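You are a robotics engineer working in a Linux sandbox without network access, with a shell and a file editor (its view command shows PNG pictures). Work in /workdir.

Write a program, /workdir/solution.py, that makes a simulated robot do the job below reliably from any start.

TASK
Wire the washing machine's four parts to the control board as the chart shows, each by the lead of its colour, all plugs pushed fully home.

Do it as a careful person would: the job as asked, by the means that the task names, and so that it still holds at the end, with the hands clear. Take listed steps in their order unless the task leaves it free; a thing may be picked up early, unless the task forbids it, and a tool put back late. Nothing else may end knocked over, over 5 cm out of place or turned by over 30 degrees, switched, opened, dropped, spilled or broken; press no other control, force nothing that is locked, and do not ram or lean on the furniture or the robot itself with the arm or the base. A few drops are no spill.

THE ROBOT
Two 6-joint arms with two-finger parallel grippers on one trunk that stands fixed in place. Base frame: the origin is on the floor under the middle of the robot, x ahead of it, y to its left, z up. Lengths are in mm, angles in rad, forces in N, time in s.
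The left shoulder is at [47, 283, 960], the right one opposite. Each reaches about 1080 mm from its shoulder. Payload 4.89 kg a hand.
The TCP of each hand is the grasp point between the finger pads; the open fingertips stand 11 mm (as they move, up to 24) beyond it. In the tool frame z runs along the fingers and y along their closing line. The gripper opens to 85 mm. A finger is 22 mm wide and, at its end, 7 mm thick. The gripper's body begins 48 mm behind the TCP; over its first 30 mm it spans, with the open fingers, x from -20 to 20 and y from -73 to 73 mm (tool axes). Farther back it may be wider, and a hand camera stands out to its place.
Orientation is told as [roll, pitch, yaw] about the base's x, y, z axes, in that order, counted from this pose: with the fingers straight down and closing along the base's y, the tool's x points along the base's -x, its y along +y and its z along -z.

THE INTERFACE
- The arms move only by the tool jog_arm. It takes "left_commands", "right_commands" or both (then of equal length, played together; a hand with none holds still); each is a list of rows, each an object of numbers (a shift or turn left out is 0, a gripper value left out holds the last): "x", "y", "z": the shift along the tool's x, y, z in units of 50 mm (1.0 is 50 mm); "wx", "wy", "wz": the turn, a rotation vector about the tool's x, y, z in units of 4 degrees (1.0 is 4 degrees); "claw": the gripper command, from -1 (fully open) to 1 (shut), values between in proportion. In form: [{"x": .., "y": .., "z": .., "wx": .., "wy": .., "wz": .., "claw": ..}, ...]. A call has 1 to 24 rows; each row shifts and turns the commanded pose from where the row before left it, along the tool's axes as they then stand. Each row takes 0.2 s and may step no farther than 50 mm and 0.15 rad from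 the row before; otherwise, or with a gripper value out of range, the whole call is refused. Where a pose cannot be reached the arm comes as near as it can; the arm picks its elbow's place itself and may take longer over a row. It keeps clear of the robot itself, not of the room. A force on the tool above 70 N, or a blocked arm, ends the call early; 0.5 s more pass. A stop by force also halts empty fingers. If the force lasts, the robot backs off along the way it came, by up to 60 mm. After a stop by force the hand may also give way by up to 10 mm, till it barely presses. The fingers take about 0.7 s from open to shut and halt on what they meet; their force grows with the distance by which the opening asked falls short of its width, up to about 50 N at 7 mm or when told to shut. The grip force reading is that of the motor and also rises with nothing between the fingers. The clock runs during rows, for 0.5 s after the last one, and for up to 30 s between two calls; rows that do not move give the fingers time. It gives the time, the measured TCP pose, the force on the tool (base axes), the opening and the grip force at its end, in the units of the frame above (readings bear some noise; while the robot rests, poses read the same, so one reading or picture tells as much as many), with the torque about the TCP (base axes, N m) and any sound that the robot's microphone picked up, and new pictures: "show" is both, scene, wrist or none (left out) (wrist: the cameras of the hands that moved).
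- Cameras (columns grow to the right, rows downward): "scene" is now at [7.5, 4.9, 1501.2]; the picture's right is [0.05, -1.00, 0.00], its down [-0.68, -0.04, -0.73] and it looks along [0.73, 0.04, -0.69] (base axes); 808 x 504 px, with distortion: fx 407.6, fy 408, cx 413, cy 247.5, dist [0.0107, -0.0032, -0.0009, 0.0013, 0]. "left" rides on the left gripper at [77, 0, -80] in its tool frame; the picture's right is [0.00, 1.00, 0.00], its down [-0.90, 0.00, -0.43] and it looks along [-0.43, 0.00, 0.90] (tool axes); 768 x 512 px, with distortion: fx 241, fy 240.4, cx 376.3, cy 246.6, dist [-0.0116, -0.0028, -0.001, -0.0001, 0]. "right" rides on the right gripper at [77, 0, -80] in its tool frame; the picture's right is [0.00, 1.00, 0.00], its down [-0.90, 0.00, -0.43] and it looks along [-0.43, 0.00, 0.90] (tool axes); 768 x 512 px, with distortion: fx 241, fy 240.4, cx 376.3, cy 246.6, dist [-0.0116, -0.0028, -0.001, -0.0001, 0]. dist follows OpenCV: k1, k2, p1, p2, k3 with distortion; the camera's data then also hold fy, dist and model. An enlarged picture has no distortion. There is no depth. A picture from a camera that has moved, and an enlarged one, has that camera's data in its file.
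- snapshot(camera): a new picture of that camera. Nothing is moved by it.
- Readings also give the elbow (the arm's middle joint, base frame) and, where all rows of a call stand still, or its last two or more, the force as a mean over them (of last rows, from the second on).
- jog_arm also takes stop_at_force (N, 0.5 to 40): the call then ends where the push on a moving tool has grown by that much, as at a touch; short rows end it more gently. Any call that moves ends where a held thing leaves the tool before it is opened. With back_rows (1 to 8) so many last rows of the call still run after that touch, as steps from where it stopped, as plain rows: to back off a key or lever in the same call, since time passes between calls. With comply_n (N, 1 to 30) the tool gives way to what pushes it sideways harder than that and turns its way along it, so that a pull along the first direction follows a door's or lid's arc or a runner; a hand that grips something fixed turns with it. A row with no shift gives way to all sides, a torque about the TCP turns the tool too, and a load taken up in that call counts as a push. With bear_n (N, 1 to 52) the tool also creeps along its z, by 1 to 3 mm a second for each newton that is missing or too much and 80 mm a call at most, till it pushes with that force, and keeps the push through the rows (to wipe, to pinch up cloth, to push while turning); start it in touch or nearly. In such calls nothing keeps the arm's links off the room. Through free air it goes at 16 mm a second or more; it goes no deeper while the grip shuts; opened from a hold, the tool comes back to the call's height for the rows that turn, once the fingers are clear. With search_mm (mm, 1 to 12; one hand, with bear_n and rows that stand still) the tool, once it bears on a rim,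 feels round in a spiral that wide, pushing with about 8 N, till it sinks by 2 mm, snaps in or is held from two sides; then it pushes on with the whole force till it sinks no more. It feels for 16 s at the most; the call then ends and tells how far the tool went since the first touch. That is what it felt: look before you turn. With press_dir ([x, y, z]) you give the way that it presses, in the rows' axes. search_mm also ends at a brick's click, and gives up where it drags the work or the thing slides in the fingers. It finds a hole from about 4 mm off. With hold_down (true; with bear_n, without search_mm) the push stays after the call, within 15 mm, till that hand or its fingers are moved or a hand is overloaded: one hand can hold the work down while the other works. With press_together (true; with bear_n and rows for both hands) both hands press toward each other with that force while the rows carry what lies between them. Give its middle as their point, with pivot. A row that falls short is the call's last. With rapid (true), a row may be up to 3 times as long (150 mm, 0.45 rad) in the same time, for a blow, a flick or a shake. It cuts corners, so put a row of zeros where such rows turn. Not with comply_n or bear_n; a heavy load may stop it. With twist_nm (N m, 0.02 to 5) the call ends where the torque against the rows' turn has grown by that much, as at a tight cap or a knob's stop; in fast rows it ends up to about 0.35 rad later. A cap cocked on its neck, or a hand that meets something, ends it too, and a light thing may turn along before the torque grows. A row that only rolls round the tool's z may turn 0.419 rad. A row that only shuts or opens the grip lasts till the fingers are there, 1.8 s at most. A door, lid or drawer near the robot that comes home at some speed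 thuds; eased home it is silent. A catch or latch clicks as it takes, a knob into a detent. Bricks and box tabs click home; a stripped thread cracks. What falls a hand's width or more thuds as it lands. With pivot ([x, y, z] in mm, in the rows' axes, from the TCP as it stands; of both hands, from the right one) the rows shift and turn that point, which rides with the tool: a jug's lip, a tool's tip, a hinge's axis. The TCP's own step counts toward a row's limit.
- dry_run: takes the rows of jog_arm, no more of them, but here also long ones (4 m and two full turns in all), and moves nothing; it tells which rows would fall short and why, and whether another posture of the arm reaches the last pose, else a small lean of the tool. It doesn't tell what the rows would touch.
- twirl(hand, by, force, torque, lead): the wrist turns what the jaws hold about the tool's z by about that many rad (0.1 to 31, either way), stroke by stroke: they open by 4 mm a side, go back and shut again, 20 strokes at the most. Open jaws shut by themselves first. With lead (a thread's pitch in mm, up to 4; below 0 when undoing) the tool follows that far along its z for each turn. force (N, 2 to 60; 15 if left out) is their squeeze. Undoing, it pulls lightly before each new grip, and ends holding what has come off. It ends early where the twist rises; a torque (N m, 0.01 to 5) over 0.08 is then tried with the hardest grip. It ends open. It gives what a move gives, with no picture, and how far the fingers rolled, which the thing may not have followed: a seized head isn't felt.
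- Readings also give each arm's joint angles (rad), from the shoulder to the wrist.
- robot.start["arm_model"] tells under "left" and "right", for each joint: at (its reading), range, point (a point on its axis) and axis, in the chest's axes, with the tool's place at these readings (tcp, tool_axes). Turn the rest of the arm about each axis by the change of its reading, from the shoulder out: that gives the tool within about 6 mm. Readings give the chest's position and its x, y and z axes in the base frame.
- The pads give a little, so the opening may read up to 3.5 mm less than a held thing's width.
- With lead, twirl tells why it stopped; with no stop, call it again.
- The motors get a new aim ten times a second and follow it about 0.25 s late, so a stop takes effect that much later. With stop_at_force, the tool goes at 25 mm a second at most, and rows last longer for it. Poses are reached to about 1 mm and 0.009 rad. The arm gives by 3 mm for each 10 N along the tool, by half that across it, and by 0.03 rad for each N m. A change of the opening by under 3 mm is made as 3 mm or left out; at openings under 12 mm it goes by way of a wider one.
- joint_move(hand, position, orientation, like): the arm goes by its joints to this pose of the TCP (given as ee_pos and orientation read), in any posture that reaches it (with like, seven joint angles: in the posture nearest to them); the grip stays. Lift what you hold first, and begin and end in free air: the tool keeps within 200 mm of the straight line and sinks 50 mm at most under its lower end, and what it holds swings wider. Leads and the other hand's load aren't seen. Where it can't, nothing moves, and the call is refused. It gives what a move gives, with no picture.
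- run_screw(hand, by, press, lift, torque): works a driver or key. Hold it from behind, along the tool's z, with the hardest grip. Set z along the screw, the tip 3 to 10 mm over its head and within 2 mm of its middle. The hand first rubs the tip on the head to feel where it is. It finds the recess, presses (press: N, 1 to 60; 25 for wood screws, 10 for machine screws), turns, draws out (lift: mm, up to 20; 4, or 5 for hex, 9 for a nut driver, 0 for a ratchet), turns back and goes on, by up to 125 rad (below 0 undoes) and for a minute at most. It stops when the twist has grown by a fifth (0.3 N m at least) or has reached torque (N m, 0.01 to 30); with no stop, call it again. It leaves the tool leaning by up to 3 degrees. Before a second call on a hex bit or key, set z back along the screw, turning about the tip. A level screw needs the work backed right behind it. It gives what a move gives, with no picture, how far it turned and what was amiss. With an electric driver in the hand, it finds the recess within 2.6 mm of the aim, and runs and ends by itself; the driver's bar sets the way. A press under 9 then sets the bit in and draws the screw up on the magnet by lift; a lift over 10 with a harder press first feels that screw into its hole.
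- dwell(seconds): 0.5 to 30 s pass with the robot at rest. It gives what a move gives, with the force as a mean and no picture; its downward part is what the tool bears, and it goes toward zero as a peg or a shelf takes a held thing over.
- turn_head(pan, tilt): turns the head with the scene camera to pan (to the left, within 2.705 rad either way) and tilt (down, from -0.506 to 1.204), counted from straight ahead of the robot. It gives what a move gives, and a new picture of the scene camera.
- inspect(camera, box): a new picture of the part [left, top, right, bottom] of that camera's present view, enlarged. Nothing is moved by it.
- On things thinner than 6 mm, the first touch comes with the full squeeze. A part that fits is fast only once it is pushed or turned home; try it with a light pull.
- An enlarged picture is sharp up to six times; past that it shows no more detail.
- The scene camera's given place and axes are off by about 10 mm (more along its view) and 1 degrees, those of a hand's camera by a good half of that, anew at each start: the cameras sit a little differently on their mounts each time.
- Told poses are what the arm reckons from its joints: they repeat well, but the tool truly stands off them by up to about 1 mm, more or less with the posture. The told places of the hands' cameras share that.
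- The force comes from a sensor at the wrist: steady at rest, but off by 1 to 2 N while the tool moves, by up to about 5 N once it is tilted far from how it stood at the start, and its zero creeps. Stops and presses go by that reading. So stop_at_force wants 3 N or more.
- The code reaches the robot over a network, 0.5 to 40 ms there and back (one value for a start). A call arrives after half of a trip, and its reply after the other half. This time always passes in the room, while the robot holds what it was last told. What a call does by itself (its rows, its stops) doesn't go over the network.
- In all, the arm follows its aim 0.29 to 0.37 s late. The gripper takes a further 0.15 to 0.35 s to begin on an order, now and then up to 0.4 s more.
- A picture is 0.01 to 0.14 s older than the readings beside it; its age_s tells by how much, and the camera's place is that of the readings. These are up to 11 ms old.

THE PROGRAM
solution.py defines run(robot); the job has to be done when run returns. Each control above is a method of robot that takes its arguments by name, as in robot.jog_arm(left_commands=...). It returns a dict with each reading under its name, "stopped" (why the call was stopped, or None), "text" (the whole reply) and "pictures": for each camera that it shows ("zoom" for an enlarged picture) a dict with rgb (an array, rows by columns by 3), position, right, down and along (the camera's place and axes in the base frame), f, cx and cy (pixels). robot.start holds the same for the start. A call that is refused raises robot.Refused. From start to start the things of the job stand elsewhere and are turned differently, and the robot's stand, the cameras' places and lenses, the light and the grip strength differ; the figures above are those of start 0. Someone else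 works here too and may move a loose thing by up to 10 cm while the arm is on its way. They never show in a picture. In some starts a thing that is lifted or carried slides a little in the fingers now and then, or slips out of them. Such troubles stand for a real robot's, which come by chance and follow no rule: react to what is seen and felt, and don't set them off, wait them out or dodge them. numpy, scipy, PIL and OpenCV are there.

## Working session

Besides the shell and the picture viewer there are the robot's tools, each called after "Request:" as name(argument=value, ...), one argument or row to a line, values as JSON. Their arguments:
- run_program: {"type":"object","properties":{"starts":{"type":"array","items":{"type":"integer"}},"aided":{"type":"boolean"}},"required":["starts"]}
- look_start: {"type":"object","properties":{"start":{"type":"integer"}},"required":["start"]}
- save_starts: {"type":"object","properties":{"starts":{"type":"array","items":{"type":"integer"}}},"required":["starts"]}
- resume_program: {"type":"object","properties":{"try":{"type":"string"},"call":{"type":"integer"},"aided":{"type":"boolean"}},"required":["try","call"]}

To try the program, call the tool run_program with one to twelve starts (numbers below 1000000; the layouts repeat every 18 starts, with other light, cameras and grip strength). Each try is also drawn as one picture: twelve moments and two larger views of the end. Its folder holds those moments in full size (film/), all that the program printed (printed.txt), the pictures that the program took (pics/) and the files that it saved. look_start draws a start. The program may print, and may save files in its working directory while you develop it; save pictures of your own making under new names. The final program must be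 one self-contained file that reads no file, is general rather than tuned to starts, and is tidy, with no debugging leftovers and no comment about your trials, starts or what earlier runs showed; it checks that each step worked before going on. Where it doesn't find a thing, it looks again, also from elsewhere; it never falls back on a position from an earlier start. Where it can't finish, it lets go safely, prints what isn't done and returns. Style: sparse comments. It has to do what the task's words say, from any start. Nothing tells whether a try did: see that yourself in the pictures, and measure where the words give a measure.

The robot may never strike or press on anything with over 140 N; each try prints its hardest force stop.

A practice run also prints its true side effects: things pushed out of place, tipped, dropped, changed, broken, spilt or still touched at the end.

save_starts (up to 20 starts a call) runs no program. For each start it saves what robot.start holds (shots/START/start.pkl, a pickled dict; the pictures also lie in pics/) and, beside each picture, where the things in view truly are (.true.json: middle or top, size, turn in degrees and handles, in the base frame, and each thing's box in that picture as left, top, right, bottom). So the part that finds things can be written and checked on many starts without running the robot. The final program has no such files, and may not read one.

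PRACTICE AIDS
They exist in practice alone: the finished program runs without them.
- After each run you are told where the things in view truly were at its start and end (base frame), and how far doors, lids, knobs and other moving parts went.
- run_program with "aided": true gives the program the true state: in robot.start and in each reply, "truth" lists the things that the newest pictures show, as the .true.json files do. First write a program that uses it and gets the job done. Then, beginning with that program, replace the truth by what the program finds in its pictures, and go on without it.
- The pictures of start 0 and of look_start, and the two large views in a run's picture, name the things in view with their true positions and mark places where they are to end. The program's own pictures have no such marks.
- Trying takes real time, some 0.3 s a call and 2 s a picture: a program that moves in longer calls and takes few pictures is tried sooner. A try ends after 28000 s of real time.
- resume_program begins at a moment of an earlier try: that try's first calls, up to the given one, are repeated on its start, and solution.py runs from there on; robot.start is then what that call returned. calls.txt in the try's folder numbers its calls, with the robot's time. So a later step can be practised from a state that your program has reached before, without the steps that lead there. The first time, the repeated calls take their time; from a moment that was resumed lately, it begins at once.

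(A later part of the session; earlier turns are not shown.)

```bash
cd /workdir && ls && ls src dev && cat build.sh && cat src/a_geom.py
```

```text
__pycache__
build.sh
dev
pics
runs
shots
solution.py
src
start0
v
dev:
base.py
c1.py
cells
debug.py
e1.py
e2.py
e3.py
e4.py
e5.py
h1.py
h2.py
h3.py
h4.py
h5.py
k1.py
kin.py
last.sh
mont.py
off.py
ov.py
p1.py
panels.pkl
plan0.py
recs.py
scenes.py
t1.py
t2.py
t3.py
t4.py
t5.py
t6.py
t7.py
vis0.py

src:
a_geom.py
b_vision.py
c_arm.py
d_cell.py
e_plan.py
#!/bin/bash
cd /workdir; cat src/*.py > solution.py; [ "$1" = final ] || cat dev/debug.py >> solution.py; python3 -m py_compile solution.py; rm -rf __pycache__
"""Wires a washing machine's four parts to the control board, as the chart on the table shows.

The plugs lie flat and the sockets face up, so each plug is gripped with the hand leaning over its
cable, tipped nose down and pushed home with the hand leaning the other way.
Lengths are in mm, angles in rad, forces in N.
"""
import collections
import itertools
import math

import cv2
import numpy as np
from scipy.optimize import least_squares, linear_sum_assignment
from scipy.spatial import cKDTree
from scipy.spatial.transform import Rotation

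X, Y, Z = np.eye(3)
DEG = math.pi / 180

# Plug axes: toward the nose, across the wide side, across the thin side; origin in the body's middle.
BODY = np.array([12.0, 9.0, 7.5])
EDGE_RADIUS = 1.5
NOSE = np.array([23.2, 5.9, 4.05])
NOSE_END = np.array([25.0, 5.3, 2.0])
NOSE_TIP = NOSE_END[0]
NOSE_LENGTH = NOSE_TIP - BODY[0]

# From plug to plug: a lead lying on the table, and one that stands up from a socket.
LEAD_LENGTH = 348.0
LEAD_SPAN = 278.0

# Panel axes: away from the robot, along the row of sockets, up; origin amid the sockets' tops.
SOCKET_ROW = np.array([275.0, 170.0, 72.0, 24.0, -24.0, -72.0, -170.0, -270.0])
BOARD_SOCKETS = (2, 3, 4, 5)
PART_SOCKETS = (0, 1, 6, 7)
SOCKET_OVER_TABLE = 47.0
SOCKET_OVER_PANEL = 35.0
BENCH_HEIGHT = 750.0
PANEL_FRONT = -47.0
PANEL_END = 336.0

# A plug is carried with its middle this high over the table, and waits this far before its socket.
CARRY_HEIGHT = 80.0
GATE = -42.0

FINGER_TIP = 23.5
FINGER_HALF_WIDTH = 11.0

# Hue range in degrees and least saturation.
COLOURS = {"red": (-25, 17, 0.5), "yellow": (39, 72, 0.52), "green": (95, 165, 0.33), "blue": (205, 245, 0.4)}


class Trouble(Exception):
    """A step didn't work out."""


def unit(v):
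    return v / np.linalg.norm(v)


def wrap(angle):
    return (angle + math.pi) % (2 * math.pi) - math.pi


def turned(rotvec):
    return Rotation.from_rotvec(rotvec).as_matrix()


def rotvec_of(matrix):
    return Rotation.from_matrix(matrix).as_rotvec()


def level(angle):
    return np.array([math.cos(angle), math.sin(angle), 0.0])


def bearing(v):
    return math.atan2(v[1], v[0])


def angle_about(axis, a, b):
    return math.atan2(axis @ np.cross(a, b), a @ b - (a @ axis) * (b @ axis))


def tool_axes(heading, tilt):
    """Hand with its camera on the side `heading`; a positive tilt swings the fingers to that side."""
    x = level(heading) * math.cos(tilt) + Z * math.sin(tilt)
    z = level(heading) * math.sin(tilt) - Z * math.cos(tilt)
    return np.column_stack([x, np.cross(z, x), z])


def heading_of(axes):
    return math.atan2(axes[0, 1], -axes[1, 1])


class Pose:
    """A place and three axes (the columns of R)."""

    def __init__(self, p, R):
        self.p, self.R = np.asarray(p, float), np.asarray(R, float)

    def __matmul__(self, other):
        return Pose(self.at(other.p), self.R @ other.R)

    def at(self, local):
        return self.p + np.asarray(local, float) @ self.R.T

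    def local(self, point):
        return (np.asarray(point, float) - self.p) @ self.R

    def inverse(self):
        return Pose(-self.p @ self.R, self.R.T)

    def shifted(self, by):
        return Pose(self.p + by, self.R)


def grid(a, b):
    return np.stack(np.broadcast_arrays(a[:, None], b[None, :], 0.0), -1)


def span(half, step):
    return np.arange(-half, half + step / 2, step)
```

```bash
cd /workdir && cat src/b_vision.py
```

```text
class View:
    """A picture with its camera. `mount` corrects the told camera pose, `balance` the colour cast."""

    def __init__(self, picture, mount=np.zeros(6), balance=np.ones(3)):
        self.rgb, self.balance = picture["rgb"], balance
        u, _, vt = np.linalg.svd(np.array([picture["right"], picture["down"], picture["along"]], float).T)
        self.told = Pose(picture["position"], u @ vt)
        self.focal = np.array([picture["f"], picture.get("fy", picture["f"])])
        self.centre = np.array([picture["cx"], picture["cy"]])
        self.dist = np.array(picture.get("dist", np.zeros(5)), float)
        self.size = np.array(self.rgb.shape[1::-1])
        self.remount(mount)

    def remount(self, mount):
        self.pose = self.told @ Pose(mount[:3], turned(mount[3:]))
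        return self

    def _distort(self, n):
        k1, k2, p1, p2, k3 = self.dist
        x, y = n[..., 0], n[..., 1]
        r = np.minimum(x * x + y * y, 5.0)
        gain = 1 + r * (k1 + r * (k2 + r * k3))
        return np.stack([x * gain + 2 * p1 * x * y + p2 * (r + 2 * x * x),
                         y * gain + p1 * (r + 2 * y * y) + 2 * p2 * x * y], -1)

    def project(self, points):
        c = self.pose.local(points)
        n = np.clip(c[..., :2] / np.maximum(c[..., 2:], 1e-3), -5, 5)
        return self._distort(n) * self.focal + self.centre

    def sees(self, points):
        pixel = self.project(points)
        return ((pixel >= 0) & (pixel <= self.size - 1)).all(-1)

    def ray(self, pixel):
        seen = (np.asarray(pixel, float) - self.centre) / self.focal
        n = seen.copy()
        for _ in range(6):
            n += seen - self._distort(n)
        return unit(self.pose.R @ np.append(n, 1.0))

    def colours(self):
        return (self.rgb * self.balance).astype(np.float32)

    def sample(self, points):
        pixel = self.project(points).astype(np.float32)
        return cv2.remap(self.colours(), pixel[..., 0], pixel[..., 1], cv2.INTER_LINEAR)


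def colour_mask(image, colour):
    low, high, saturation = COLOURS[colour]
    hue, sat, value = cv2.split(cv2.cvtColor(image, cv2.COLOR_RGB2HSV))
    return (((hue - low) % 360 < high - low) & (sat > saturation) & (sat * value > 7)).astype(np.uint8)


def disc(radius):
    size = 2 * max(1, round(radius)) + 1
    return cv2.getStructuringElement(cv2.MORPH_ELLIPSE, (size, size))


def hole_match(view, frame, half_u, half_v, step, blur):
    """How much each place of the frame's plane looks like a socket's black hole in its white top."""
    u, v = span(10, step), span(12, step)
    hole = np.outer(np.clip((6.5 - abs(u)) / step + 0.5, 0, 1), np.clip((4.7 - abs(v)) / step + 0.5, 0, 1))
    template = cv2.GaussianBlur((1 - hole).astype(np.float32), (0, 0), blur / step)
    image = view.sample(frame.at(grid(span(half_u + 10, step), span(half_v + 12, step)))).mean(-1)
    return cv2.matchTemplate(image, template, cv2.TM_CCOEFF_NORMED)


def find_hole(view, frame, reach):
    """The pixel of the hole near the frame's origin, or None."""
    step = 0.25
    if not view.sees(frame.p):
        return None
    match = hole_match(view, frame, reach, reach, step, 0.6)
    i, j = np.unravel_index(match.argmax(), match.shape)
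    if match[i, j] < 0.88 or not (0 < i < len(match) - 1 and 0 < j < len(match) - 1):
        return None
    peak = [k + (m[0] - m[2]) / (2 * (m[0] + m[2] - 2 * m[1]))
            for k, m in ((i, match[i - 1:i + 2, j]), (j, match[i, j - 1:j + 2]))]
    return view.project(frame.at([peak[0] * step - reach, peak[1] * step - reach, 0]))


def find_socket_row(view, frame, half_u, half_v, yaw_range, scale_range, blur):
    """The panel's frame from the pattern of its holes; their spacing gives the height."""
    match = np.maximum(hole_match(view, frame, half_u, half_v, 1.0, blur), 0) ** 4
    match = cv2.resize(cv2.dilate(match, np.ones((3, 5), np.uint8)), None, fx=0.5, fy=0.5, interpolation=cv2.INTER_AREA)
    pad, (rows, cols) = 180, match.shape
    padded = np.pad(match, pad)
    best = (0,)
    for yaw, scale in itertools.product(span(yaw_range, 0.6 * DEG), 1 + span(scale_range, 0.01)):
        shifts = pad + np.rint(np.outer(SOCKET_ROW * scale / 2, level(yaw + math.pi / 2)[:2])).astype(int)
        total = sum(padded[i:i + rows, j:j + cols] for i, j in shifts)
        i, j = np.unravel_index(total.argmax(), total.shape)
        if total[i, j] > best[0]:
            best = (total[i, j], yaw, scale, frame.at([2 * i + 0.5 - half_u, 2 * j + 0.5 - half_v, 0]))
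    if best[0] < 3:
        return None
    _, yaw, scale, middle = best
    return Pose(view.pose.p + (middle - view.pose.p) / scale, turned(Z * yaw) @ frame.R)


def along_sight(view, point, normal, through):
    """Where the line of sight to a point meets a plane."""
    sight = point - view.pose.p
    return view.pose.p + sight * ((through - view.pose.p) @ normal) / (sight @ normal)


def ray_miss(view, pixel, point):
    """By how much a pixel's ray misses a point, across the picture."""
    ray, offset = view.ray(pixel), point - view.pose.p
    return (offset - ray * (offset @ ray)) @ view.pose.R[:, :2]


def mount_prior(mount):
    return np.r_[mount[:3] * 0.05, mount[3:] * 25]


def chart_text(brightness, region):
    """The white writing in one of the chart's black fields, upright and cropped."""
    outline = cv2.convexHull(cv2.findNonZero(region))[:, 0].astype(np.float32)
    corners = outline[[np.argmax(outline @ d) for d in ((-1, -1), (1, -1), (1, 1), (-1, 1))]]
    width, height = 160, 80
    warp = cv2.getPerspectiveTransform(corners, np.float32([[0, 0], [width, 0], [width, height], [0, height]]))
    field = cv2.warpPerspective(brightness, warp, (width, height))[5:-5, 4:-4]
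    ink = cv2.findNonZero((field > (field.min() + field.max()) / 2).astype(np.uint8))
    x, y, w, h = cv2.boundingRect(ink)
    return field[y:y + h, x:x + w]


def read_chart(view):
    """For each colour whose bar joins two black fields: the writing at the bar's left and right."""
    image = cv2.GaussianBlur(view.colours(), (0, 0), 0.7)
    brightness = image.max(-1)
    dark = (brightness < 0.33 * np.percentile(brightness, 95)).astype(np.uint8)
    fields = cv2.connectedComponents(dark)[1]
    rows = {}
    for colour in COLOURS:
        count, labels, stats, _ = cv2.connectedComponentsWithStats(colour_mask(image, colour) & (1 - dark))
        for k in sorted(range(1, count), key=lambda k: -stats[k, cv2.CC_STAT_AREA])[:6]:
            ys, xs = np.nonzero(labels == k)
            length = np.ptp(xs)
            if length < 40 or not 0.03 < len(xs) / length ** 2 < 0.15:
                continue
            line = np.polyfit(xs, ys, 1)
            ends = []
            for end, way in ((xs.min(), -1), (xs.max(), 1)):
                x = np.rint(end + way * np.linspace(1, 0.08 * length, 8))
                hit = fields[np.clip(np.rint(np.polyval(line, x)), 0, len(dark) - 1).astype(int),
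                             np.clip(x, 0, dark.shape[1] - 1).astype(int)]
                region = (fields == np.bincount(hit[hit > 0], minlength=1).argmax()).astype(np.uint8)
                if hit.any() and 0.04 < region.sum() / length ** 2 < 0.3:
                    ends.append(chart_text(brightness, region))
            if len(ends) == 2:
                rows[colour] = ends
                break
    return rows


def text_likeness(text, label):
    """How well writing from the chart fits a label, which is sampled at 3 pixels a mm."""
    best = -1.0
    for height, width in itertools.product(range(15, 40, 2), range(16, 112, 2)):
        if 0.5 < (width / height) / (text.shape[1] / text.shape[0]) < 1.7:
            template = cv2.resize(text, (width, height), interpolation=cv2.INTER_AREA)
            template = cv2.copyMakeBorder(template, 3, 3, 5, 5, cv2.BORDER_CONSTANT, value=float(text.min()))
            best = max(best, cv2.matchTemplate(-label, template, cv2.TM_CCOEFF_NORMED).max())
    return best


class Patch:
    """The part of a picture around a point, laid on a plane square to the line of sight."""

    def __init__(self, view, centre, half, step):
        self.eye, self.half, self.step = view.pose.p, half, step
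        self.range = np.linalg.norm(centre - self.eye)
        z = unit(centre - self.eye)
        x = unit(np.cross(view.pose.R[:, 1], z))
        self.plane = Pose(centre, np.column_stack([x, np.cross(z, x), z]))
        self.image = view.sample(self.plane.at(grid(span(half, step), span(half, step))))

    def pixels(self, points):
        c = (points - self.eye) @ self.plane.R
        return (c[..., :2] * self.range / c[..., 2:] + self.half) / self.step

    def nearest(self, pixels):
        return np.moveaxis(np.clip(np.rint(pixels), 0, len(self.image) - 1).astype(int), -1, 0)


class Silhouette(Patch):
    """The outline of one colour: rough, but it draws a fit in from far off."""

    scales, tolerance, sees_nose = (4, 3, 2, 2, 1.5, 1.5, 1, 1, 1, 1, 1), 1.2, False

    def __init__(self, view, centre, colour, half=45.0, step=0.3):
        super().__init__(view, centre, half, step)
        mask = cv2.morphologyEx(colour_mask(cv2.GaussianBlur(self.image, (0, 0), 0.8), colour), cv2.MORPH_CLOSE, disc(0.6 / step))
        mask = cv2.morphologyEx(mask, cv2.MORPH_OPEN, disc(0.6 / step))
        outside, inside = (np.minimum(cv2.distanceTransform(m, cv2.DIST_L2, 5), 500) for m in (1 - mask, mask))
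        self.distance = cv2.GaussianBlur(np.where(mask, 0.5 - inside, outside - 0.5) * step, (0, 0), 1.0)
        self.slope = np.dstack(np.gradient(self.distance, step)) @ self.plane.R[:, :2].T

    def thick_spots(self):
        """Rays through the middles of patches that are too thick to be cable, the nearest first."""
        count, _, _, middles = cv2.connectedComponentsWithStats((self.distance < -4.8).astype(np.uint8))
        spots = sorted((m[::-1] * self.step - self.half for m in middles[1:count]), key=np.linalg.norm)
        return [unit(self.plane.at([u, v, 0]) - self.eye) for u, v in spots]

    def misses(self, points, normals):
        i, j = self.nearest(self.pixels(points))
        return self.distance[i, j], self.slope[i, j], abs(self.distance[i, j]), 1.0


class Edges(Patch):
    """Straight edges of any colour, sorted by their direction: exact, but only from near by."""

    scales, tolerance, sees_nose = (1.5, 1.5, 1, 1, 0.7, 0.7, 0.5, 0.5, 0.35, 0.35, 0.25, 0.25, 0.25), 0.35, True
    DIRECTIONS = 12

    def __init__(self, view, centre, half=36.0):
        super().__init__(view, centre, half, max(0.14, np.linalg.norm(centre - view.pose.p) / view.focal[0]))
        shades = np.log(self.image + 15)
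        places = np.indices(shades.shape[:2]).transpose(1, 2, 0).astype(np.float32)
        taps = grid(span(10, 1), span(10, 1))
        self.closest = []
        for k in range(self.DIRECTIONS):
            normal = level(k * math.pi / self.DIRECTIONS)
            across, along = taps @ normal, taps @ np.cross(Z, normal)
            kernel = across * np.exp(-(across / 1.6) ** 2 - (along / 6) ** 2)
            contrast = np.linalg.norm(cv2.filter2D(shades, -1, 2 * kernel / abs(kernel).sum()), axis=-1)
            before, after = (cv2.remap(contrast, (places + way * normal[:2])[..., ::-1].astype(np.float32), None,
                                       cv2.INTER_LINEAR, borderMode=cv2.BORDER_REPLICATE) for way in (-1, 1))
            faint = 4 * np.median(contrast) + 0.01
            crest = (contrast > np.maximum(before, after)) & (contrast > faint)
            crest[0, 0] = True
            shift = (after - before) / np.maximum(4 * contrast - 2 * before - 2 * after, 1e-6)
            edges = np.dstack([places + shift[..., None] * normal[:2], contrast / (contrast + 0.08)])[crest]
            labels = cv2.distanceTransformWithLabels(np.uint8(~crest), cv2.DIST_L2, 5, labelType=cv2.DIST_LABEL_PIXEL)[1]
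            self.closest.append(edges[labels - 1])
        self.closest = np.array(self.closest, np.float32)

    def misses(self, points, normals):
        pixels, flat = self.pixels(points), normals @ self.plane.R[:, :2]
        direction = np.rint(np.arctan2(flat[..., 1], flat[..., 0]) * self.DIRECTIONS / math.pi).astype(int)
        edge = self.closest[(direction % self.DIRECTIONS, *self.nearest(pixels))]
        offset = (pixels - edge[..., :2]) * self.step
        return (offset * flat).sum(-1), normals, np.linalg.norm(offset, axis=-1), edge[..., 2]


def plug_edges():
    """Points along the plug's edges, the normals of the two faces at each, its radius and its part."""
    core, rows = BODY - EDGE_RADIUS, []
    for (i, j, k), a, b in itertools.product(((0, 1, 2), (1, 0, 2), (2, 0, 1)), (-1, 1), (-1, 1)):
        first, second = np.eye(3)[j] * a, np.eye(3)[k] * b
        rows += [(core * (np.eye(3)[i] * t + first + second), first, second, EDGE_RADIUS, "body")
                 for t in np.linspace(-0.85, 0.85, 6)]
    for s in (-1, 1):
        bevel = unit(np.array([NOSE[2] - NOSE_END[2], 0, s * (NOSE_END[0] - NOSE[0])]))
        rows += [([x, y, s * NOSE[2]], Y * np.sign(y), Z * s, 0, "nose") for x in (14.5, 18, 21.5) for y in (-NOSE[1], NOSE[1])]
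        rows += [([NOSE[0], y, s * NOSE[2]], Z * s, bevel, 0, "nose") for y in (-4, 0, 4)]
        rows += [([NOSE_END[0], y, s * NOSE_END[2]], bevel, X, 0, "nose") for y in (-3, 3)]
        rows += [([NOSE_END[0], s * NOSE_END[1], z], Y * s, X, 0, "nose") for z in (-1, 1)]
        rows += [([x, 0, 0], Y, Z, s * radius, "sleeve") for x, radius in ((-15, 3.5), (-17, 3.18), (-19, 2.85))]
    return [np.array(column) for column in zip(*rows)]


EDGE_POINTS, FACE_A, FACE_B, EDGE_RADII, EDGE_PARTS = plug_edges()
PLUG_BOXES = ((0.6 - BODY, BODY - 0.6), ([0, 0.2 - NOSE[1], 0.2 - NOSE[2]], NOSE - 0.2), ([-30, -1.9, -1.9], [0, 1.9, 1.9]))


def visible_edges(patch, p, R):
    """For many plug poses, in the plug's axes: the edges' points, their normals across the sight, their weights."""
    sight = np.einsum("nij,ni->nj", R, patch.eye - p)[:, None] - EDGE_POINTS + 1e-6
    sight /= np.linalg.norm(sight, axis=-1, keepdims=True)
    a, b = (sight * FACE_A).sum(-1), (sight * FACE_B).sum(-1)
    normals = (FACE_B * a[..., None] - FACE_A * b[..., None]) * np.sign(a)[..., None]
    normals /= np.linalg.norm(normals, axis=-1, keepdims=True)
    points = EDGE_POINTS + normals * EDGE_RADII[:, None]
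    shown = np.where(EDGE_PARTS == "body", a * b < 0, (np.maximum(a, b) > 0) & patch.sees_nose) | (EDGE_PARTS == "sleeve")
    for low, high in PLUG_BOXES:
        near, far = (low - points) / sight, (high - points) / sight
        shown &= np.maximum(np.minimum(near, far).max(-1), 0) > np.maximum(near, far).min(-1)
    return points, normals, shown * np.minimum(np.hypot(a, b), 1)


def fit_plug(patches, guesses, slack, axes=np.eye(3), trust=1.0):
    """Fits the plug's edges from each guess; returns the poses with the share of edge that fits, the best first.

    `slack` is how far a pose may stray from its guess, along and about `axes`. Each of several
    pictures may also be a little out of place.
    """
    p, R = np.array([g.p for g in guesses]), np.array([g.R for g in guesses])
    play = np.full(3 * len(patches), 0.4 if len(patches) > 1 else 0.01)
    basis = np.kron(np.eye(2 + len(patches)), axes)
    stiffness = basis @ np.diag((0.3 / np.r_[slack, play]) ** 2) @ basis.T
    damping = np.diag(np.r_[1, 1, 1, 100, 100, 100, 10 + 0 * play]) * 0.02
    strayed = np.zeros((len(p), len(basis)))
    for count, scale in enumerate(patches[0].scales):
        if count % 2 == 0:
            models = [visible_edges(patch, p, R) for patch in patches]
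        normal = stiffness + damping * scale ** 2 + 0 * strayed[..., None]
        slope, share = strayed @ stiffness, 0
        for k, (patch, (points, normals, shown)) in enumerate(zip(patches, models)):
            columns = np.r_[0:6, 6 + 3 * k:9 + 3 * k]
            arms, shown = points @ R.transpose(0, 2, 1), shown * trust
            error, gradient, distance, strength = patch.misses((p + strayed[:, columns[6:]])[:, None] + arms,
                                                               normals @ R.transpose(0, 2, 1))
            jacobian = np.concatenate([gradient, np.cross(arms, gradient), gradient], -1)
            weighted = (jacobian * (shown * strength / (1 + (distance / scale) ** 2) ** 2)[..., None]).transpose(0, 2, 1)
            normal[:, columns[:, None], columns] += weighted @ jacobian
            slope[:, columns] += (weighted @ error[..., None])[..., 0]
            share += (shown * strength * np.exp(-(distance / patch.tolerance) ** 2)).sum(1) / np.maximum(shown.sum(1), 15)
        change = -np.linalg.solve(normal, slope[..., None])[..., 0]
        strayed += change
        p, R = p + change[:, :3], turned(change[:, 3:6]) @ R
    share = share / len(patches) - 0.015 * (strayed[:, 6:] ** 2).sum(1)
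    return [(Pose(p[k], R[k]), share[k]) for k in np.argsort(-share)]


def plug_axes(yaw, pitch, roll):
    return Rotation.from_euler("xyz", [roll, -pitch, yaw]).as_matrix()


def closest_point(eyes, rays):
    across = [np.eye(3) - np.outer(r, r) for r in rays]
    point = np.linalg.solve(sum(across) + 1e-9 * np.eye(3), sum(a @ e for a, e in zip(across, eyes)))
    return point, max(np.linalg.norm(a @ (point - e)) for a, e in zip(across, eyes))


def jittered(fits, by):
    return [pose.shifted(pose.R @ step) for pose, _ in fits for step in np.vstack([np.zeros(3), by * np.eye(3), -by * np.eye(3)])]


def fit_loose_plug(views, middle, colour, table):
    """A plug's pose near `middle` and the share of its edges that fit; it most likely lies flat."""
    outlines, edges = [Silhouette(view, middle, colour) for view in views], [Edges(view, middle) for view in views]
    yaws, flat, free = np.arange(0, 360, 20) * DEG, [30, 30, 0.5, 0.01, 0.01, 1], [30, 30, 30, 1, 1, 1]
    guesses = [Pose([*middle[:2], table + height], plug_axes(yaw, 0, roll))
               for yaw in yaws for roll, height in ((0, BODY[2]), (90 * DEG, BODY[1]))]
    rough = [pose.shifted(way) for pose, _ in fit_plug(outlines, guesses, flat)[:8] for way in (0, X, -X, Y, -Y)]
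    lying = fit_plug(edges, rough, flat)[0]
    guesses = [Pose(middle, plug_axes(yaw, pitch * DEG, roll * DEG))
               for yaw in yaws for pitch in (-70, -35, 0, 35, 70) for roll in (0, 45, 90, 135)]
    propped = fit_plug(edges, jittered(fit_plug(outlines, guesses, free)[:30] + [lying], 1.0), free)[0]
    return propped if propped[1] > lying[1] + 0.05 else lying


def locate_plug(views, near, colour, table, taken):
    """The pose and fit of a loose plug seen in several views; `taken` are the places of seated plugs."""
    rough = [Silhouette(view, near, colour, 70.0, 0.4) for view in views]
    best, tried = (None, 0.0), list(taken)
    for pair in itertools.combinations(rough, 2):
        for rays in itertools.product(*(s.thick_spots()[:3] for s in pair)):
            middle, miss = closest_point([s.eye for s in pair], rays)
            if miss < 5 and middle[2] > table - 10 and np.linalg.norm(middle - near) < 120 and best[1] < 0.5 and all(
                    np.linalg.norm(middle - place) > 15 for place in tried):
                tried.append(middle)
                best = max(best, fit_loose_plug(views, middle, colour, table), key=lambda fit: fit[1])
    return best
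```

```bash
cd /workdir && cat src/c_arm.py && cat src/d_cell.py
```

```text
class Linkage:
    """Inverse kinematics of one arm, in the posture that it starts in."""

    def __init__(self, start, name):
        model, joints = start["arm_model"][name], [0, 1, 3, 4, 5, 6]
        chest = Pose(start["chest position"], np.array(start["chest axes"]).T)
        self.rest, self.limits = np.array(model["at"])[joints], np.array(model["range"])[joints]
        points = chest.at(np.array(model["point"])[joints])
        axes = [unit(chest.R @ model["axis"][j]) for j in joints]
        tool = chest @ Pose(model["tcp"], np.array(model["tool_axes"]).T)
        wrist = tool.p + tool.R[:, 2] * ((points[4] - tool.p) @ tool.R[:, 2])
        self.base, self.hand_length = points[0], np.linalg.norm(tool.p - wrist)
        self.offset, self.knuckle = (wrist - self.base) @ axes[1], (wrist - points[3]) @ axes[4]
        self.upper, self.fore = (np.linalg.norm(np.cross(points[k + 1] - points[k], axes[1])) for k in (1, 2))
        self.branch = np.sign(axes[4] @ np.cross(axes[1], tool.R[:, 2]))
        self.signs = np.sign([axes[0] @ Z, 1, axes[2] @ axes[1], axes[3] @ axes[1], 1, axes[5] @ tool.R[:, 2]])
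        self.rest_angles = self._angles(tool)[0]

    def _angles(self, pose):
        x, _, z = pose.R.T
        wrist = pose.p - z * self.hand_length
        out = wrist - self.base
        swing = bearing(out) - math.asin(np.clip(self.offset / math.hypot(out[0], out[1]), -1, 1))
        ahead, pivot = level(swing), level(swing + math.pi / 2)
        bend_axis = self.branch * unit(np.cross(pivot, z))
        knuckle = wrist - bend_axis * self.knuckle
        forward, up = (knuckle - self.base) @ ahead, knuckle[2] - self.base[2]
        length = math.hypot(forward, up)
        elbow = math.acos(np.clip((length ** 2 - self.upper ** 2 - self.fore ** 2) / (2 * self.upper * self.fore), -1, 1))
        shoulder = math.atan2(forward, up) - math.atan2(self.fore * math.sin(elbow), self.upper + self.fore * math.cos(elbow))
        angles = [swing, shoulder, elbow, angle_about(pivot, Z, bend_axis) - shoulder - elbow,
                  angle_about(bend_axis, pivot, z), angle_about(z, bend_axis, x)]
        return np.array(angles), self.upper + self.fore - length, np.array([wrist, knuckle, knuckle - pivot * self.offset])

    def solve(self, pose):
        """Joint angles, spare reach (below 0 where the pose can't be had) and the wrist's three housings."""
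        angles, spare, housings = self._angles(pose)
        middle = self.limits.mean(1)
        joints = middle + wrap(self.rest + self.signs * (angles - self.rest_angles) - middle)
        if (abs(joints - middle) > np.ptp(self.limits, axis=1) / 2 - 0.04).any() or abs(math.sin(joints[4])) < 0.3:
            spare = -1.0
        return joints, spare, housings


def hand_spheres(opening):
    """The hand as spheres (x, y, z, radius) in the tool's axes."""
    spheres = [(0, 0, -100, 42), (0, 0, -135, 42), (83, 0, -90, 19), (55, 0, -105, 10), (0, 0, -62, 20)]
    spheres += [(-48, y, z, 10) for y in (-10, 10) for z in (-88, -118)]
    for side in (-1, 1):
        gap = opening / 2
        spheres += [(x, side * (gap + 3.5), z, 3.5) for x in (-7.5, 7.5) for z in (FINGER_TIP - 3.5, 13, 6, -1, -8)]
        spheres += [(x, side * (gap + 9), z, 4) for x in (-4, 4) for z in (6, -2)]
        spheres += [(0, side * (gap + 12), -18, 13), (0, side * (gap + 21), -38, 17), (0, side * (gap / 4 + 43.5), -62, 20)]
    return np.array(spheres, float)


def spin_between(a, b):
    return wrap(heading_of(b) - heading_of(a))


def between(a, b, spin, step, angle):
    """Poses from a to b, turning by `spin` about the vertical on the way."""
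    rest = rotvec_of(turned(-Z * spin) @ b.R @ a.R.T)
    count = max(1, math.ceil(max(np.linalg.norm(b.p - a.p) / step, math.hypot(spin, np.linalg.norm(rest)) / angle)))
    return [Pose(a.p + (b.p - a.p) * t, turned(Z * spin * t) @ turned(rest * t) @ a.R) for t in np.arange(1, count + 1) / count]


def line(a, b, step):
    return between(a, b, spin_between(a.R, b.R), step, 0.09)


class Arm:
    """Moves one arm and keeps track of its commanded pose."""

    def __init__(self, robot, name):
        self.robot, self.name, self.reply = robot, name, robot.start
        self.side = 1 if name == "left" else -1
        self.linkage = Linkage(robot.start, name)
        self.aim, self.heard_snap = self.pose, False

    @property
    def pose(self):
        R = Rotation.from_euler("xyz", self.reply[f"{self.name}_orientation"]).as_matrix()
        return Pose(self.reply[f"{self.name}_ee_pos"], R @ tool_axes(math.pi, 0))

    @property
    def opening(self):
        return self.reply[f"{self.name}_opening"]

    @property
    def force(self):
        return np.array(self.reply[f"{self.name}_wrist_force"], float)

    def send(self, rows, **options):
        self.reply = self.robot.jog_arm(**{f"{self.name}_commands": rows}, **options)
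        self.heard_snap |= any(line.startswith("heard") and ("snap" in line or "click" in line)
                               for line in self.reply["text"].splitlines())
        if self.reply["stopped"]:
            self.aim = self.pose
        return not self.reply["stopped"]

    def follow(self, poses, **options):
        """Goes through the poses, one to a row; False if the arm was stopped."""
        for first in range(0, len(poses), 24):
            rows = []
            for pose in poses[first:first + 24]:
                step = self.aim.inverse() @ pose
                values = np.r_[step.p / 50, rotvec_of(step.R) / (4 * DEG)]
                rows.append(dict(zip(("x", "y", "z", "wx", "wy", "wz"), map(float, values))))
                self.aim = pose
            if not self.send(rows, **options):
                return False
        return True

    def travel(self, poses, **options):
        """Follows poses through free air and comes to rest; further steps count from where the tool then is."""
        went = self.follow(poses + poses[-1:] * 2, **options)
        self.aim = self.pose
        return went

    def press_down(self, force, rows=5, **options):
        self.send([{}] * rows, bear_n=force, press_dir=[float(v) for v in self.aim.R.T @ -Z], **options)
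        self.aim = self.pose

    def open_to(self, opening):
        self.send([{"claw": float(1 - opening / 42.5)}])

    def shut(self):
        self.open_to(0)
        return self.opening


class Cell:
    """The robot's cameras, and what they have shown of the panel and the chart."""

    def __init__(self, robot):
        self.robot = robot
        self.arms = [Arm(robot, "left"), Arm(robot, "right")]
        self.lenses = {name: View(picture) for name, picture in robot.start["pictures"].items()}
        self.brackets = {arm.name: arm.pose.inverse() @ self.lenses[arm.name].told for arm in self.arms}
        self.mounts = {name: np.zeros(6) for name in self.lenses}
        self.balances = {name: np.ones(3) for name in self.lenses}
        self.panel = self.holes = None
        self.table_edge = -900.0
        self.plugged = {}

    @property
    def table(self):
        return self.panel.p[2] - SOCKET_OVER_TABLE

    @property
    def cruise(self):
        """A height at which the hand passes over everything; plugged leads arch up high."""
        return (BENCH_HEIGHT if self.panel is None else self.table) + (225 if self.plugged else 160)

    def socket(self, index):
        return Pose(self.holes[index], self.panel.R)

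    def snapshot(self, camera):
        return View(self.robot.snapshot(camera=camera)["pictures"][camera], self.mounts[camera], self.balances[camera])

    def zoom(self, camera, points, margin):
        """An enlarged picture that holds the points with `margin` mm around them."""
        lens = self.lenses[camera]
        for arm in self.arms:
            if arm.name == camera:
                lens.told = arm.pose @ self.brackets[camera]
        around = np.reshape(points, (-1, 1, 3)) + margin * np.vstack([np.eye(3), -np.eye(3)])
        pixels = lens.remount(self.mounts[camera]).project(around.reshape(-1, 3))
        low, high = pixels.min(0), pixels.max(0)
        size = lens.size * np.clip(((high - low) / lens.size).max(), 1 / 6, 0.95)
        corner = np.clip((low + high - size) / 2, 0, lens.size - size)
        reply = self.robot.inspect(camera=camera, box=[int(v) for v in (*corner, *(corner + size))])
        return View(reply["pictures"]["zoom"], self.mounts[camera], self.balances[camera])

    def obstacles(self):
        """Boxes (u0, u1, v0, v1, top) in the panel's axes: table, panel, board, parts, chart, sockets, plugs."""
        boxes = [(self.table_edge, 900, -1500, 1500, -SOCKET_OVER_TABLE),
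                 (PANEL_FRONT, 122, -PANEL_END, PANEL_END, -SOCKET_OVER_PANEL),
                 (-23, 105, -96, 96, -22), (65, 105, -96, 96, 2), (135, 900, -1500, 1500, 330)]
        for k, v in enumerate(SOCKET_ROW):
            boxes.append((-12, 12, v - 15, v + 15, 0))
            if k in PART_SOCKETS:
                boxes.append((14, 115, v - 38, v + 38, 2))
            if k in self.plugged:
                boxes += [(-9, 9, v - 7.5, v + 7.5, 25), (-4, 4, v - 4, v + 4, 36)]
        return np.array(boxes, float)

    def clearance(self, centres, radii):
        if self.panel is None:
            return (centres[:, 2] - radii).min() - BENCH_HEIGHT - 2 * SOCKET_OVER_TABLE
        u, v, z = self.panel.local(centres).T[..., None]
        u0, u1, v0, v1, top = self.obstacles().T
        gaps = np.stack([np.maximum(u0 - u, u - u1), np.maximum(v0 - v, v - v1), z - top])
        return (np.linalg.norm(np.maximum(gaps, 0), axis=0).min(1) - radii).min()

    def spare_reach(self, arm, pose, spheres, margin):
        """The arm's spare reach at a pose; below 0 where it can't get there or comes too near to something."""
        _, spare, housings = arm.linkage.solve(pose)
        if spare < 0 or self.clearance(np.vstack([pose.at(spheres[:, :3]), housings]), np.r_[spheres[:, 3], 62, 62, 62]) < margin:
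            return -1.0
        return spare

    def passable(self, arm, poses, spheres, margin):
        joints = np.array([arm.linkage.solve(pose)[0] for pose in poses])
        return abs(np.diff(joints, axis=0)).max() < 1 and all(self.spare_reach(arm, p, spheres, margin) > 2 for p in poses[1:])

    def leg(self, arm, a, b, margin):
        """A straight stretch that the empty hand can follow, turning either way round, or None."""
        short = spin_between(a.R, b.R)
        for spin in (short, short - math.copysign(2 * math.pi, short)):
            poses = between(a, b, spin, 36.0, 0.13)
            if self.passable(arm, [a] + poses, hand_spheres(arm.opening), margin):
                return poses
        return None

    def route(self, arm, goal):
        """Poses that lead the empty hand up, across and down to the goal, or None."""
        def stations(pose):
            for pull, upright in itertools.product((0, 60, 140), (False, True)):
                place = np.r_[pose.p[:2] + pull * unit(arm.linkage.base[:2] - pose.p[:2]), max(self.cruise, pose.p[2])]
                yield Pose(place, tool_axes(heading_of(pose.R), 0) if upright else pose.R)

        ups = enumerate(self.leg(arm, arm.aim, station, -3) for station in stations(arm.aim))
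        downs = enumerate((station, self.leg(arm, station, goal, 0)) for station in stations(goal))
        for (_, up), (_, (station, down)) in sorted(itertools.product(ups, downs), key=lambda pair: pair[0][0] + pair[1][0]):
            across = up and down and self.leg(arm, up[-1], station, 8)
            if across:
                return up + across + down
        return None

    def fly(self, arm, goal):
        poses = self.route(arm, goal)
        if poses is None or not arm.travel(poses):
            raise Trouble(f"the {arm.name} hand can't get to {np.round(goal.p)}")

    def park(self, arm):
        place = Pose([500, arm.side * 520, BENCH_HEIGHT + 250], tool_axes(math.pi, 0))
        if np.linalg.norm(arm.aim.p - place.p) > 10:
            self.fly(arm, place)

    def within_reach(self, arm, pose):
        """The pose, drawn toward the shoulder as far as need be."""
        for _ in range(40):
            if arm.linkage.solve(pose)[1] > 20:
                break
            pose = pose.shifted(np.r_[10 * unit(arm.linkage.base[:2] - pose.p[:2]), 0])
        return pose

    def even_out_colours(self, camera, view):
        """Takes the colour cast from the grey table in front of the panel."""
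        spots = self.panel.at(grid(np.arange(-150, -60, 3.0), span(300, 3.0)) - Z * SOCKET_OVER_TABLE)
        grey = np.median(view.sample(spots)[view.sees(spots)], axis=0) / view.balance
        self.balances[camera] = grey.mean() / grey

    def find_panel(self):
        bench = Pose([850, 0, BENCH_HEIGHT + SOCKET_OVER_TABLE], np.eye(3))
        for pan, tilt in ((None, None), (0.0, 0.75), (0.3, 0.75), (-0.3, 0.75)):
            if pan is not None:
                self.lenses["scene"] = View(self.robot.turn_head(pan=pan, tilt=tilt)["pictures"]["scene"])
            view = self.zoom("scene", [bench.at([u, v, 0]) for u in (-150, 150) for v in (-450, 450)], 30)
            row = find_socket_row(view, bench, 250, 620, 18 * DEG, 0.09, 1.2)
            if row is not None:
                self.panel = Pose(along_sight(view, row.p, Z, bench.p), row.R)
                return
        raise Trouble("the panel isn't in sight")

    def adjust(self, sightings):
        """Fits the holes' places and the hand cameras' mounts to all sightings of the holes."""
        names = [arm.name for arm in self.arms]

        def errors(x):
            holes, mounts = x[12:].reshape(-1, 3), dict(zip(names, x[:12].reshape(2, 6)))
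            misses = [ray_miss(view.remount(mounts[name]), pixel, holes[k]) for name, view, k, pixel in sightings]
            offsets = holes - holes.mean(0)
            row = (offsets - np.outer(SOCKET_ROW - SOCKET_ROW.mean(), level(bearing(SOCKET_ROW @ offsets)))).ravel()
            return np.concatenate(misses + [mount_prior(m) for m in mounts.values()] + [row])

        x = least_squares(errors, np.concatenate([self.mounts[n] for n in names] + [self.holes.ravel()]), loss="soft_l1").x
        self.mounts.update(zip(names, x[:12].reshape(2, 6)))
        self.holes = x[12:].reshape(-1, 3)
        along = level(bearing(SOCKET_ROW @ (self.holes - self.holes.mean(0))))
        self.panel = Pose(self.holes.mean(0) - along * SOCKET_ROW.mean(), np.column_stack([np.cross(along, Z), along, Z]))

    def survey(self):
        """Looks at the holes from all round with both hands; returns the pictures of the labels."""
        sightings, labels = [], {}
        for arm in self.arms:
            s, seen = arm.side, 0
            for u, v, up, heading, tilt in ((-30, 110, 150, 180, 0), (0, 60, 110, 90, -30), (-20, 200, 110, 90, 25),
                                            (-30, 190, 100, 180, -25), (-10, 130, 110, 270, 0), (-30, 130, 105, 180, 5)):
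                axes = self.panel.R @ tool_axes(s * heading * DEG, tilt * DEG)
                self.fly(arm, self.within_reach(arm, Pose(self.panel.at([u, s * v, up]), axes)))
                view = self.snapshot(arm.name)
                if self.holes is None:
                    found = find_socket_row(view, self.panel, 90, 380, 5 * DEG, 0.24, 0.8)
                    found = found and (find_socket_row(view, found, 30, 330, 2 * DEG, 0.06, 0.8) or found)
                    if found is None:
                        continue
                    self.panel, self.holes = found, found.at(np.outer(SOCKET_ROW, Y))
                pixels = {k: find_hole(view, self.socket(k), 14) for k in range(len(SOCKET_ROW))}
                new = [(arm.name, view, k, pixel) for k, pixel in pixels.items() if pixel is not None]
                if not seen and new:
                    self.even_out_colours(arm.name, view)
                sightings += new
                seen += len(new)
                if len(sightings) >= 4:
                    self.adjust(sightings)
            if seen < 10:
                raise Trouble(f"the {arm.name} camera doesn't show the sockets")
            for pair in ((0, 1), (2, 3)) if s > 0 else ((4, 5), (6, 7)):
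                spots = {k: self.socket(k).shifted(self.panel.R @ [-33, 0, -SOCKET_OVER_PANEL]) for k in pair}
                view = self.zoom(arm.name, [spot.p for spot in spots.values()], 30)
                for k, spot in spots.items():
                    labels[k] = view.sample(spot.at(-grid(span(10, 1 / 3), span(22, 1 / 3)))).max(-1)
            self.park(arm)
        return labels

    def align_scene_camera(self):
        view = self.zoom("scene", self.holes, 60)
        self.even_out_colours("scene", view)
        row = find_socket_row(view, self.panel, 70, 360, 4 * DEG, 0.09, 1.2)
        if row is None:
            raise Trouble("the head camera doesn't show the sockets")
        pixels = view.project(row.at(np.outer(SOCKET_ROW, Y)))
        for _ in range(2):
            def errors(mount):
                misses = [ray_miss(view.remount(mount), p, hole) for p, hole in zip(pixels, self.holes)]
                return np.concatenate(misses + [mount_prior(mount)])

            self.mounts["scene"] = least_squares(errors, self.mounts["scene"], loss="soft_l1").x
            view.remount(self.mounts["scene"])
            exact = [find_hole(view, self.socket(k), 6) for k in range(len(SOCKET_ROW))]
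            pixels = [p if e is None else e for p, e in zip(pixels, exact)]

    def find_table_edge(self):
        """Notes how far the table reaches toward the robot, from where its top gives way to its darker side."""
        us = np.arange(-400, -100, 1.0)
        places = self.panel.at(grid(us, span(300, 3.0)) - Z * SOCKET_OVER_TABLE)
        shades = np.median(self.zoom("scene", places[::299, ::200], 10).sample(places).mean(-1), axis=1)
        steps = abs(np.gradient(cv2.GaussianBlur(shades[:, None], (0, 0), 2)[:, 0]))
        self.table_edge = us[np.nonzero(steps > 0.6 * steps.max())[0][-1]] - 2

    def read_wiring(self, labels):
        """For each colour, its socket on the board and its part's socket."""
        for middle, half in ((0, 300), (120, 250), (-120, 250), (0, 480)):
            corners = [self.panel.at([u, middle + v, z]) for u, z in ((150, -30), (330, 240)) for v in (-half, half)]
            rows = read_chart(self.zoom("scene", corners, 0))
            if len(rows) < len(COLOURS):
                continue
            columns = []
            for side, sockets in enumerate((BOARD_SOCKETS, PART_SOCKETS)):
                likeness = np.array([[text_likeness(rows[c][side], labels[k]) for k in sockets] for c in COLOURS])
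                order = linear_sum_assignment(-likeness)
                if likeness[order].mean() > 0.6:
                    columns.append([sockets[k] for k in order[1]])
            if len(columns) == 2:
                return dict(zip(COLOURS, zip(*columns)))
        raise Trouble("the chart can't be read")
```

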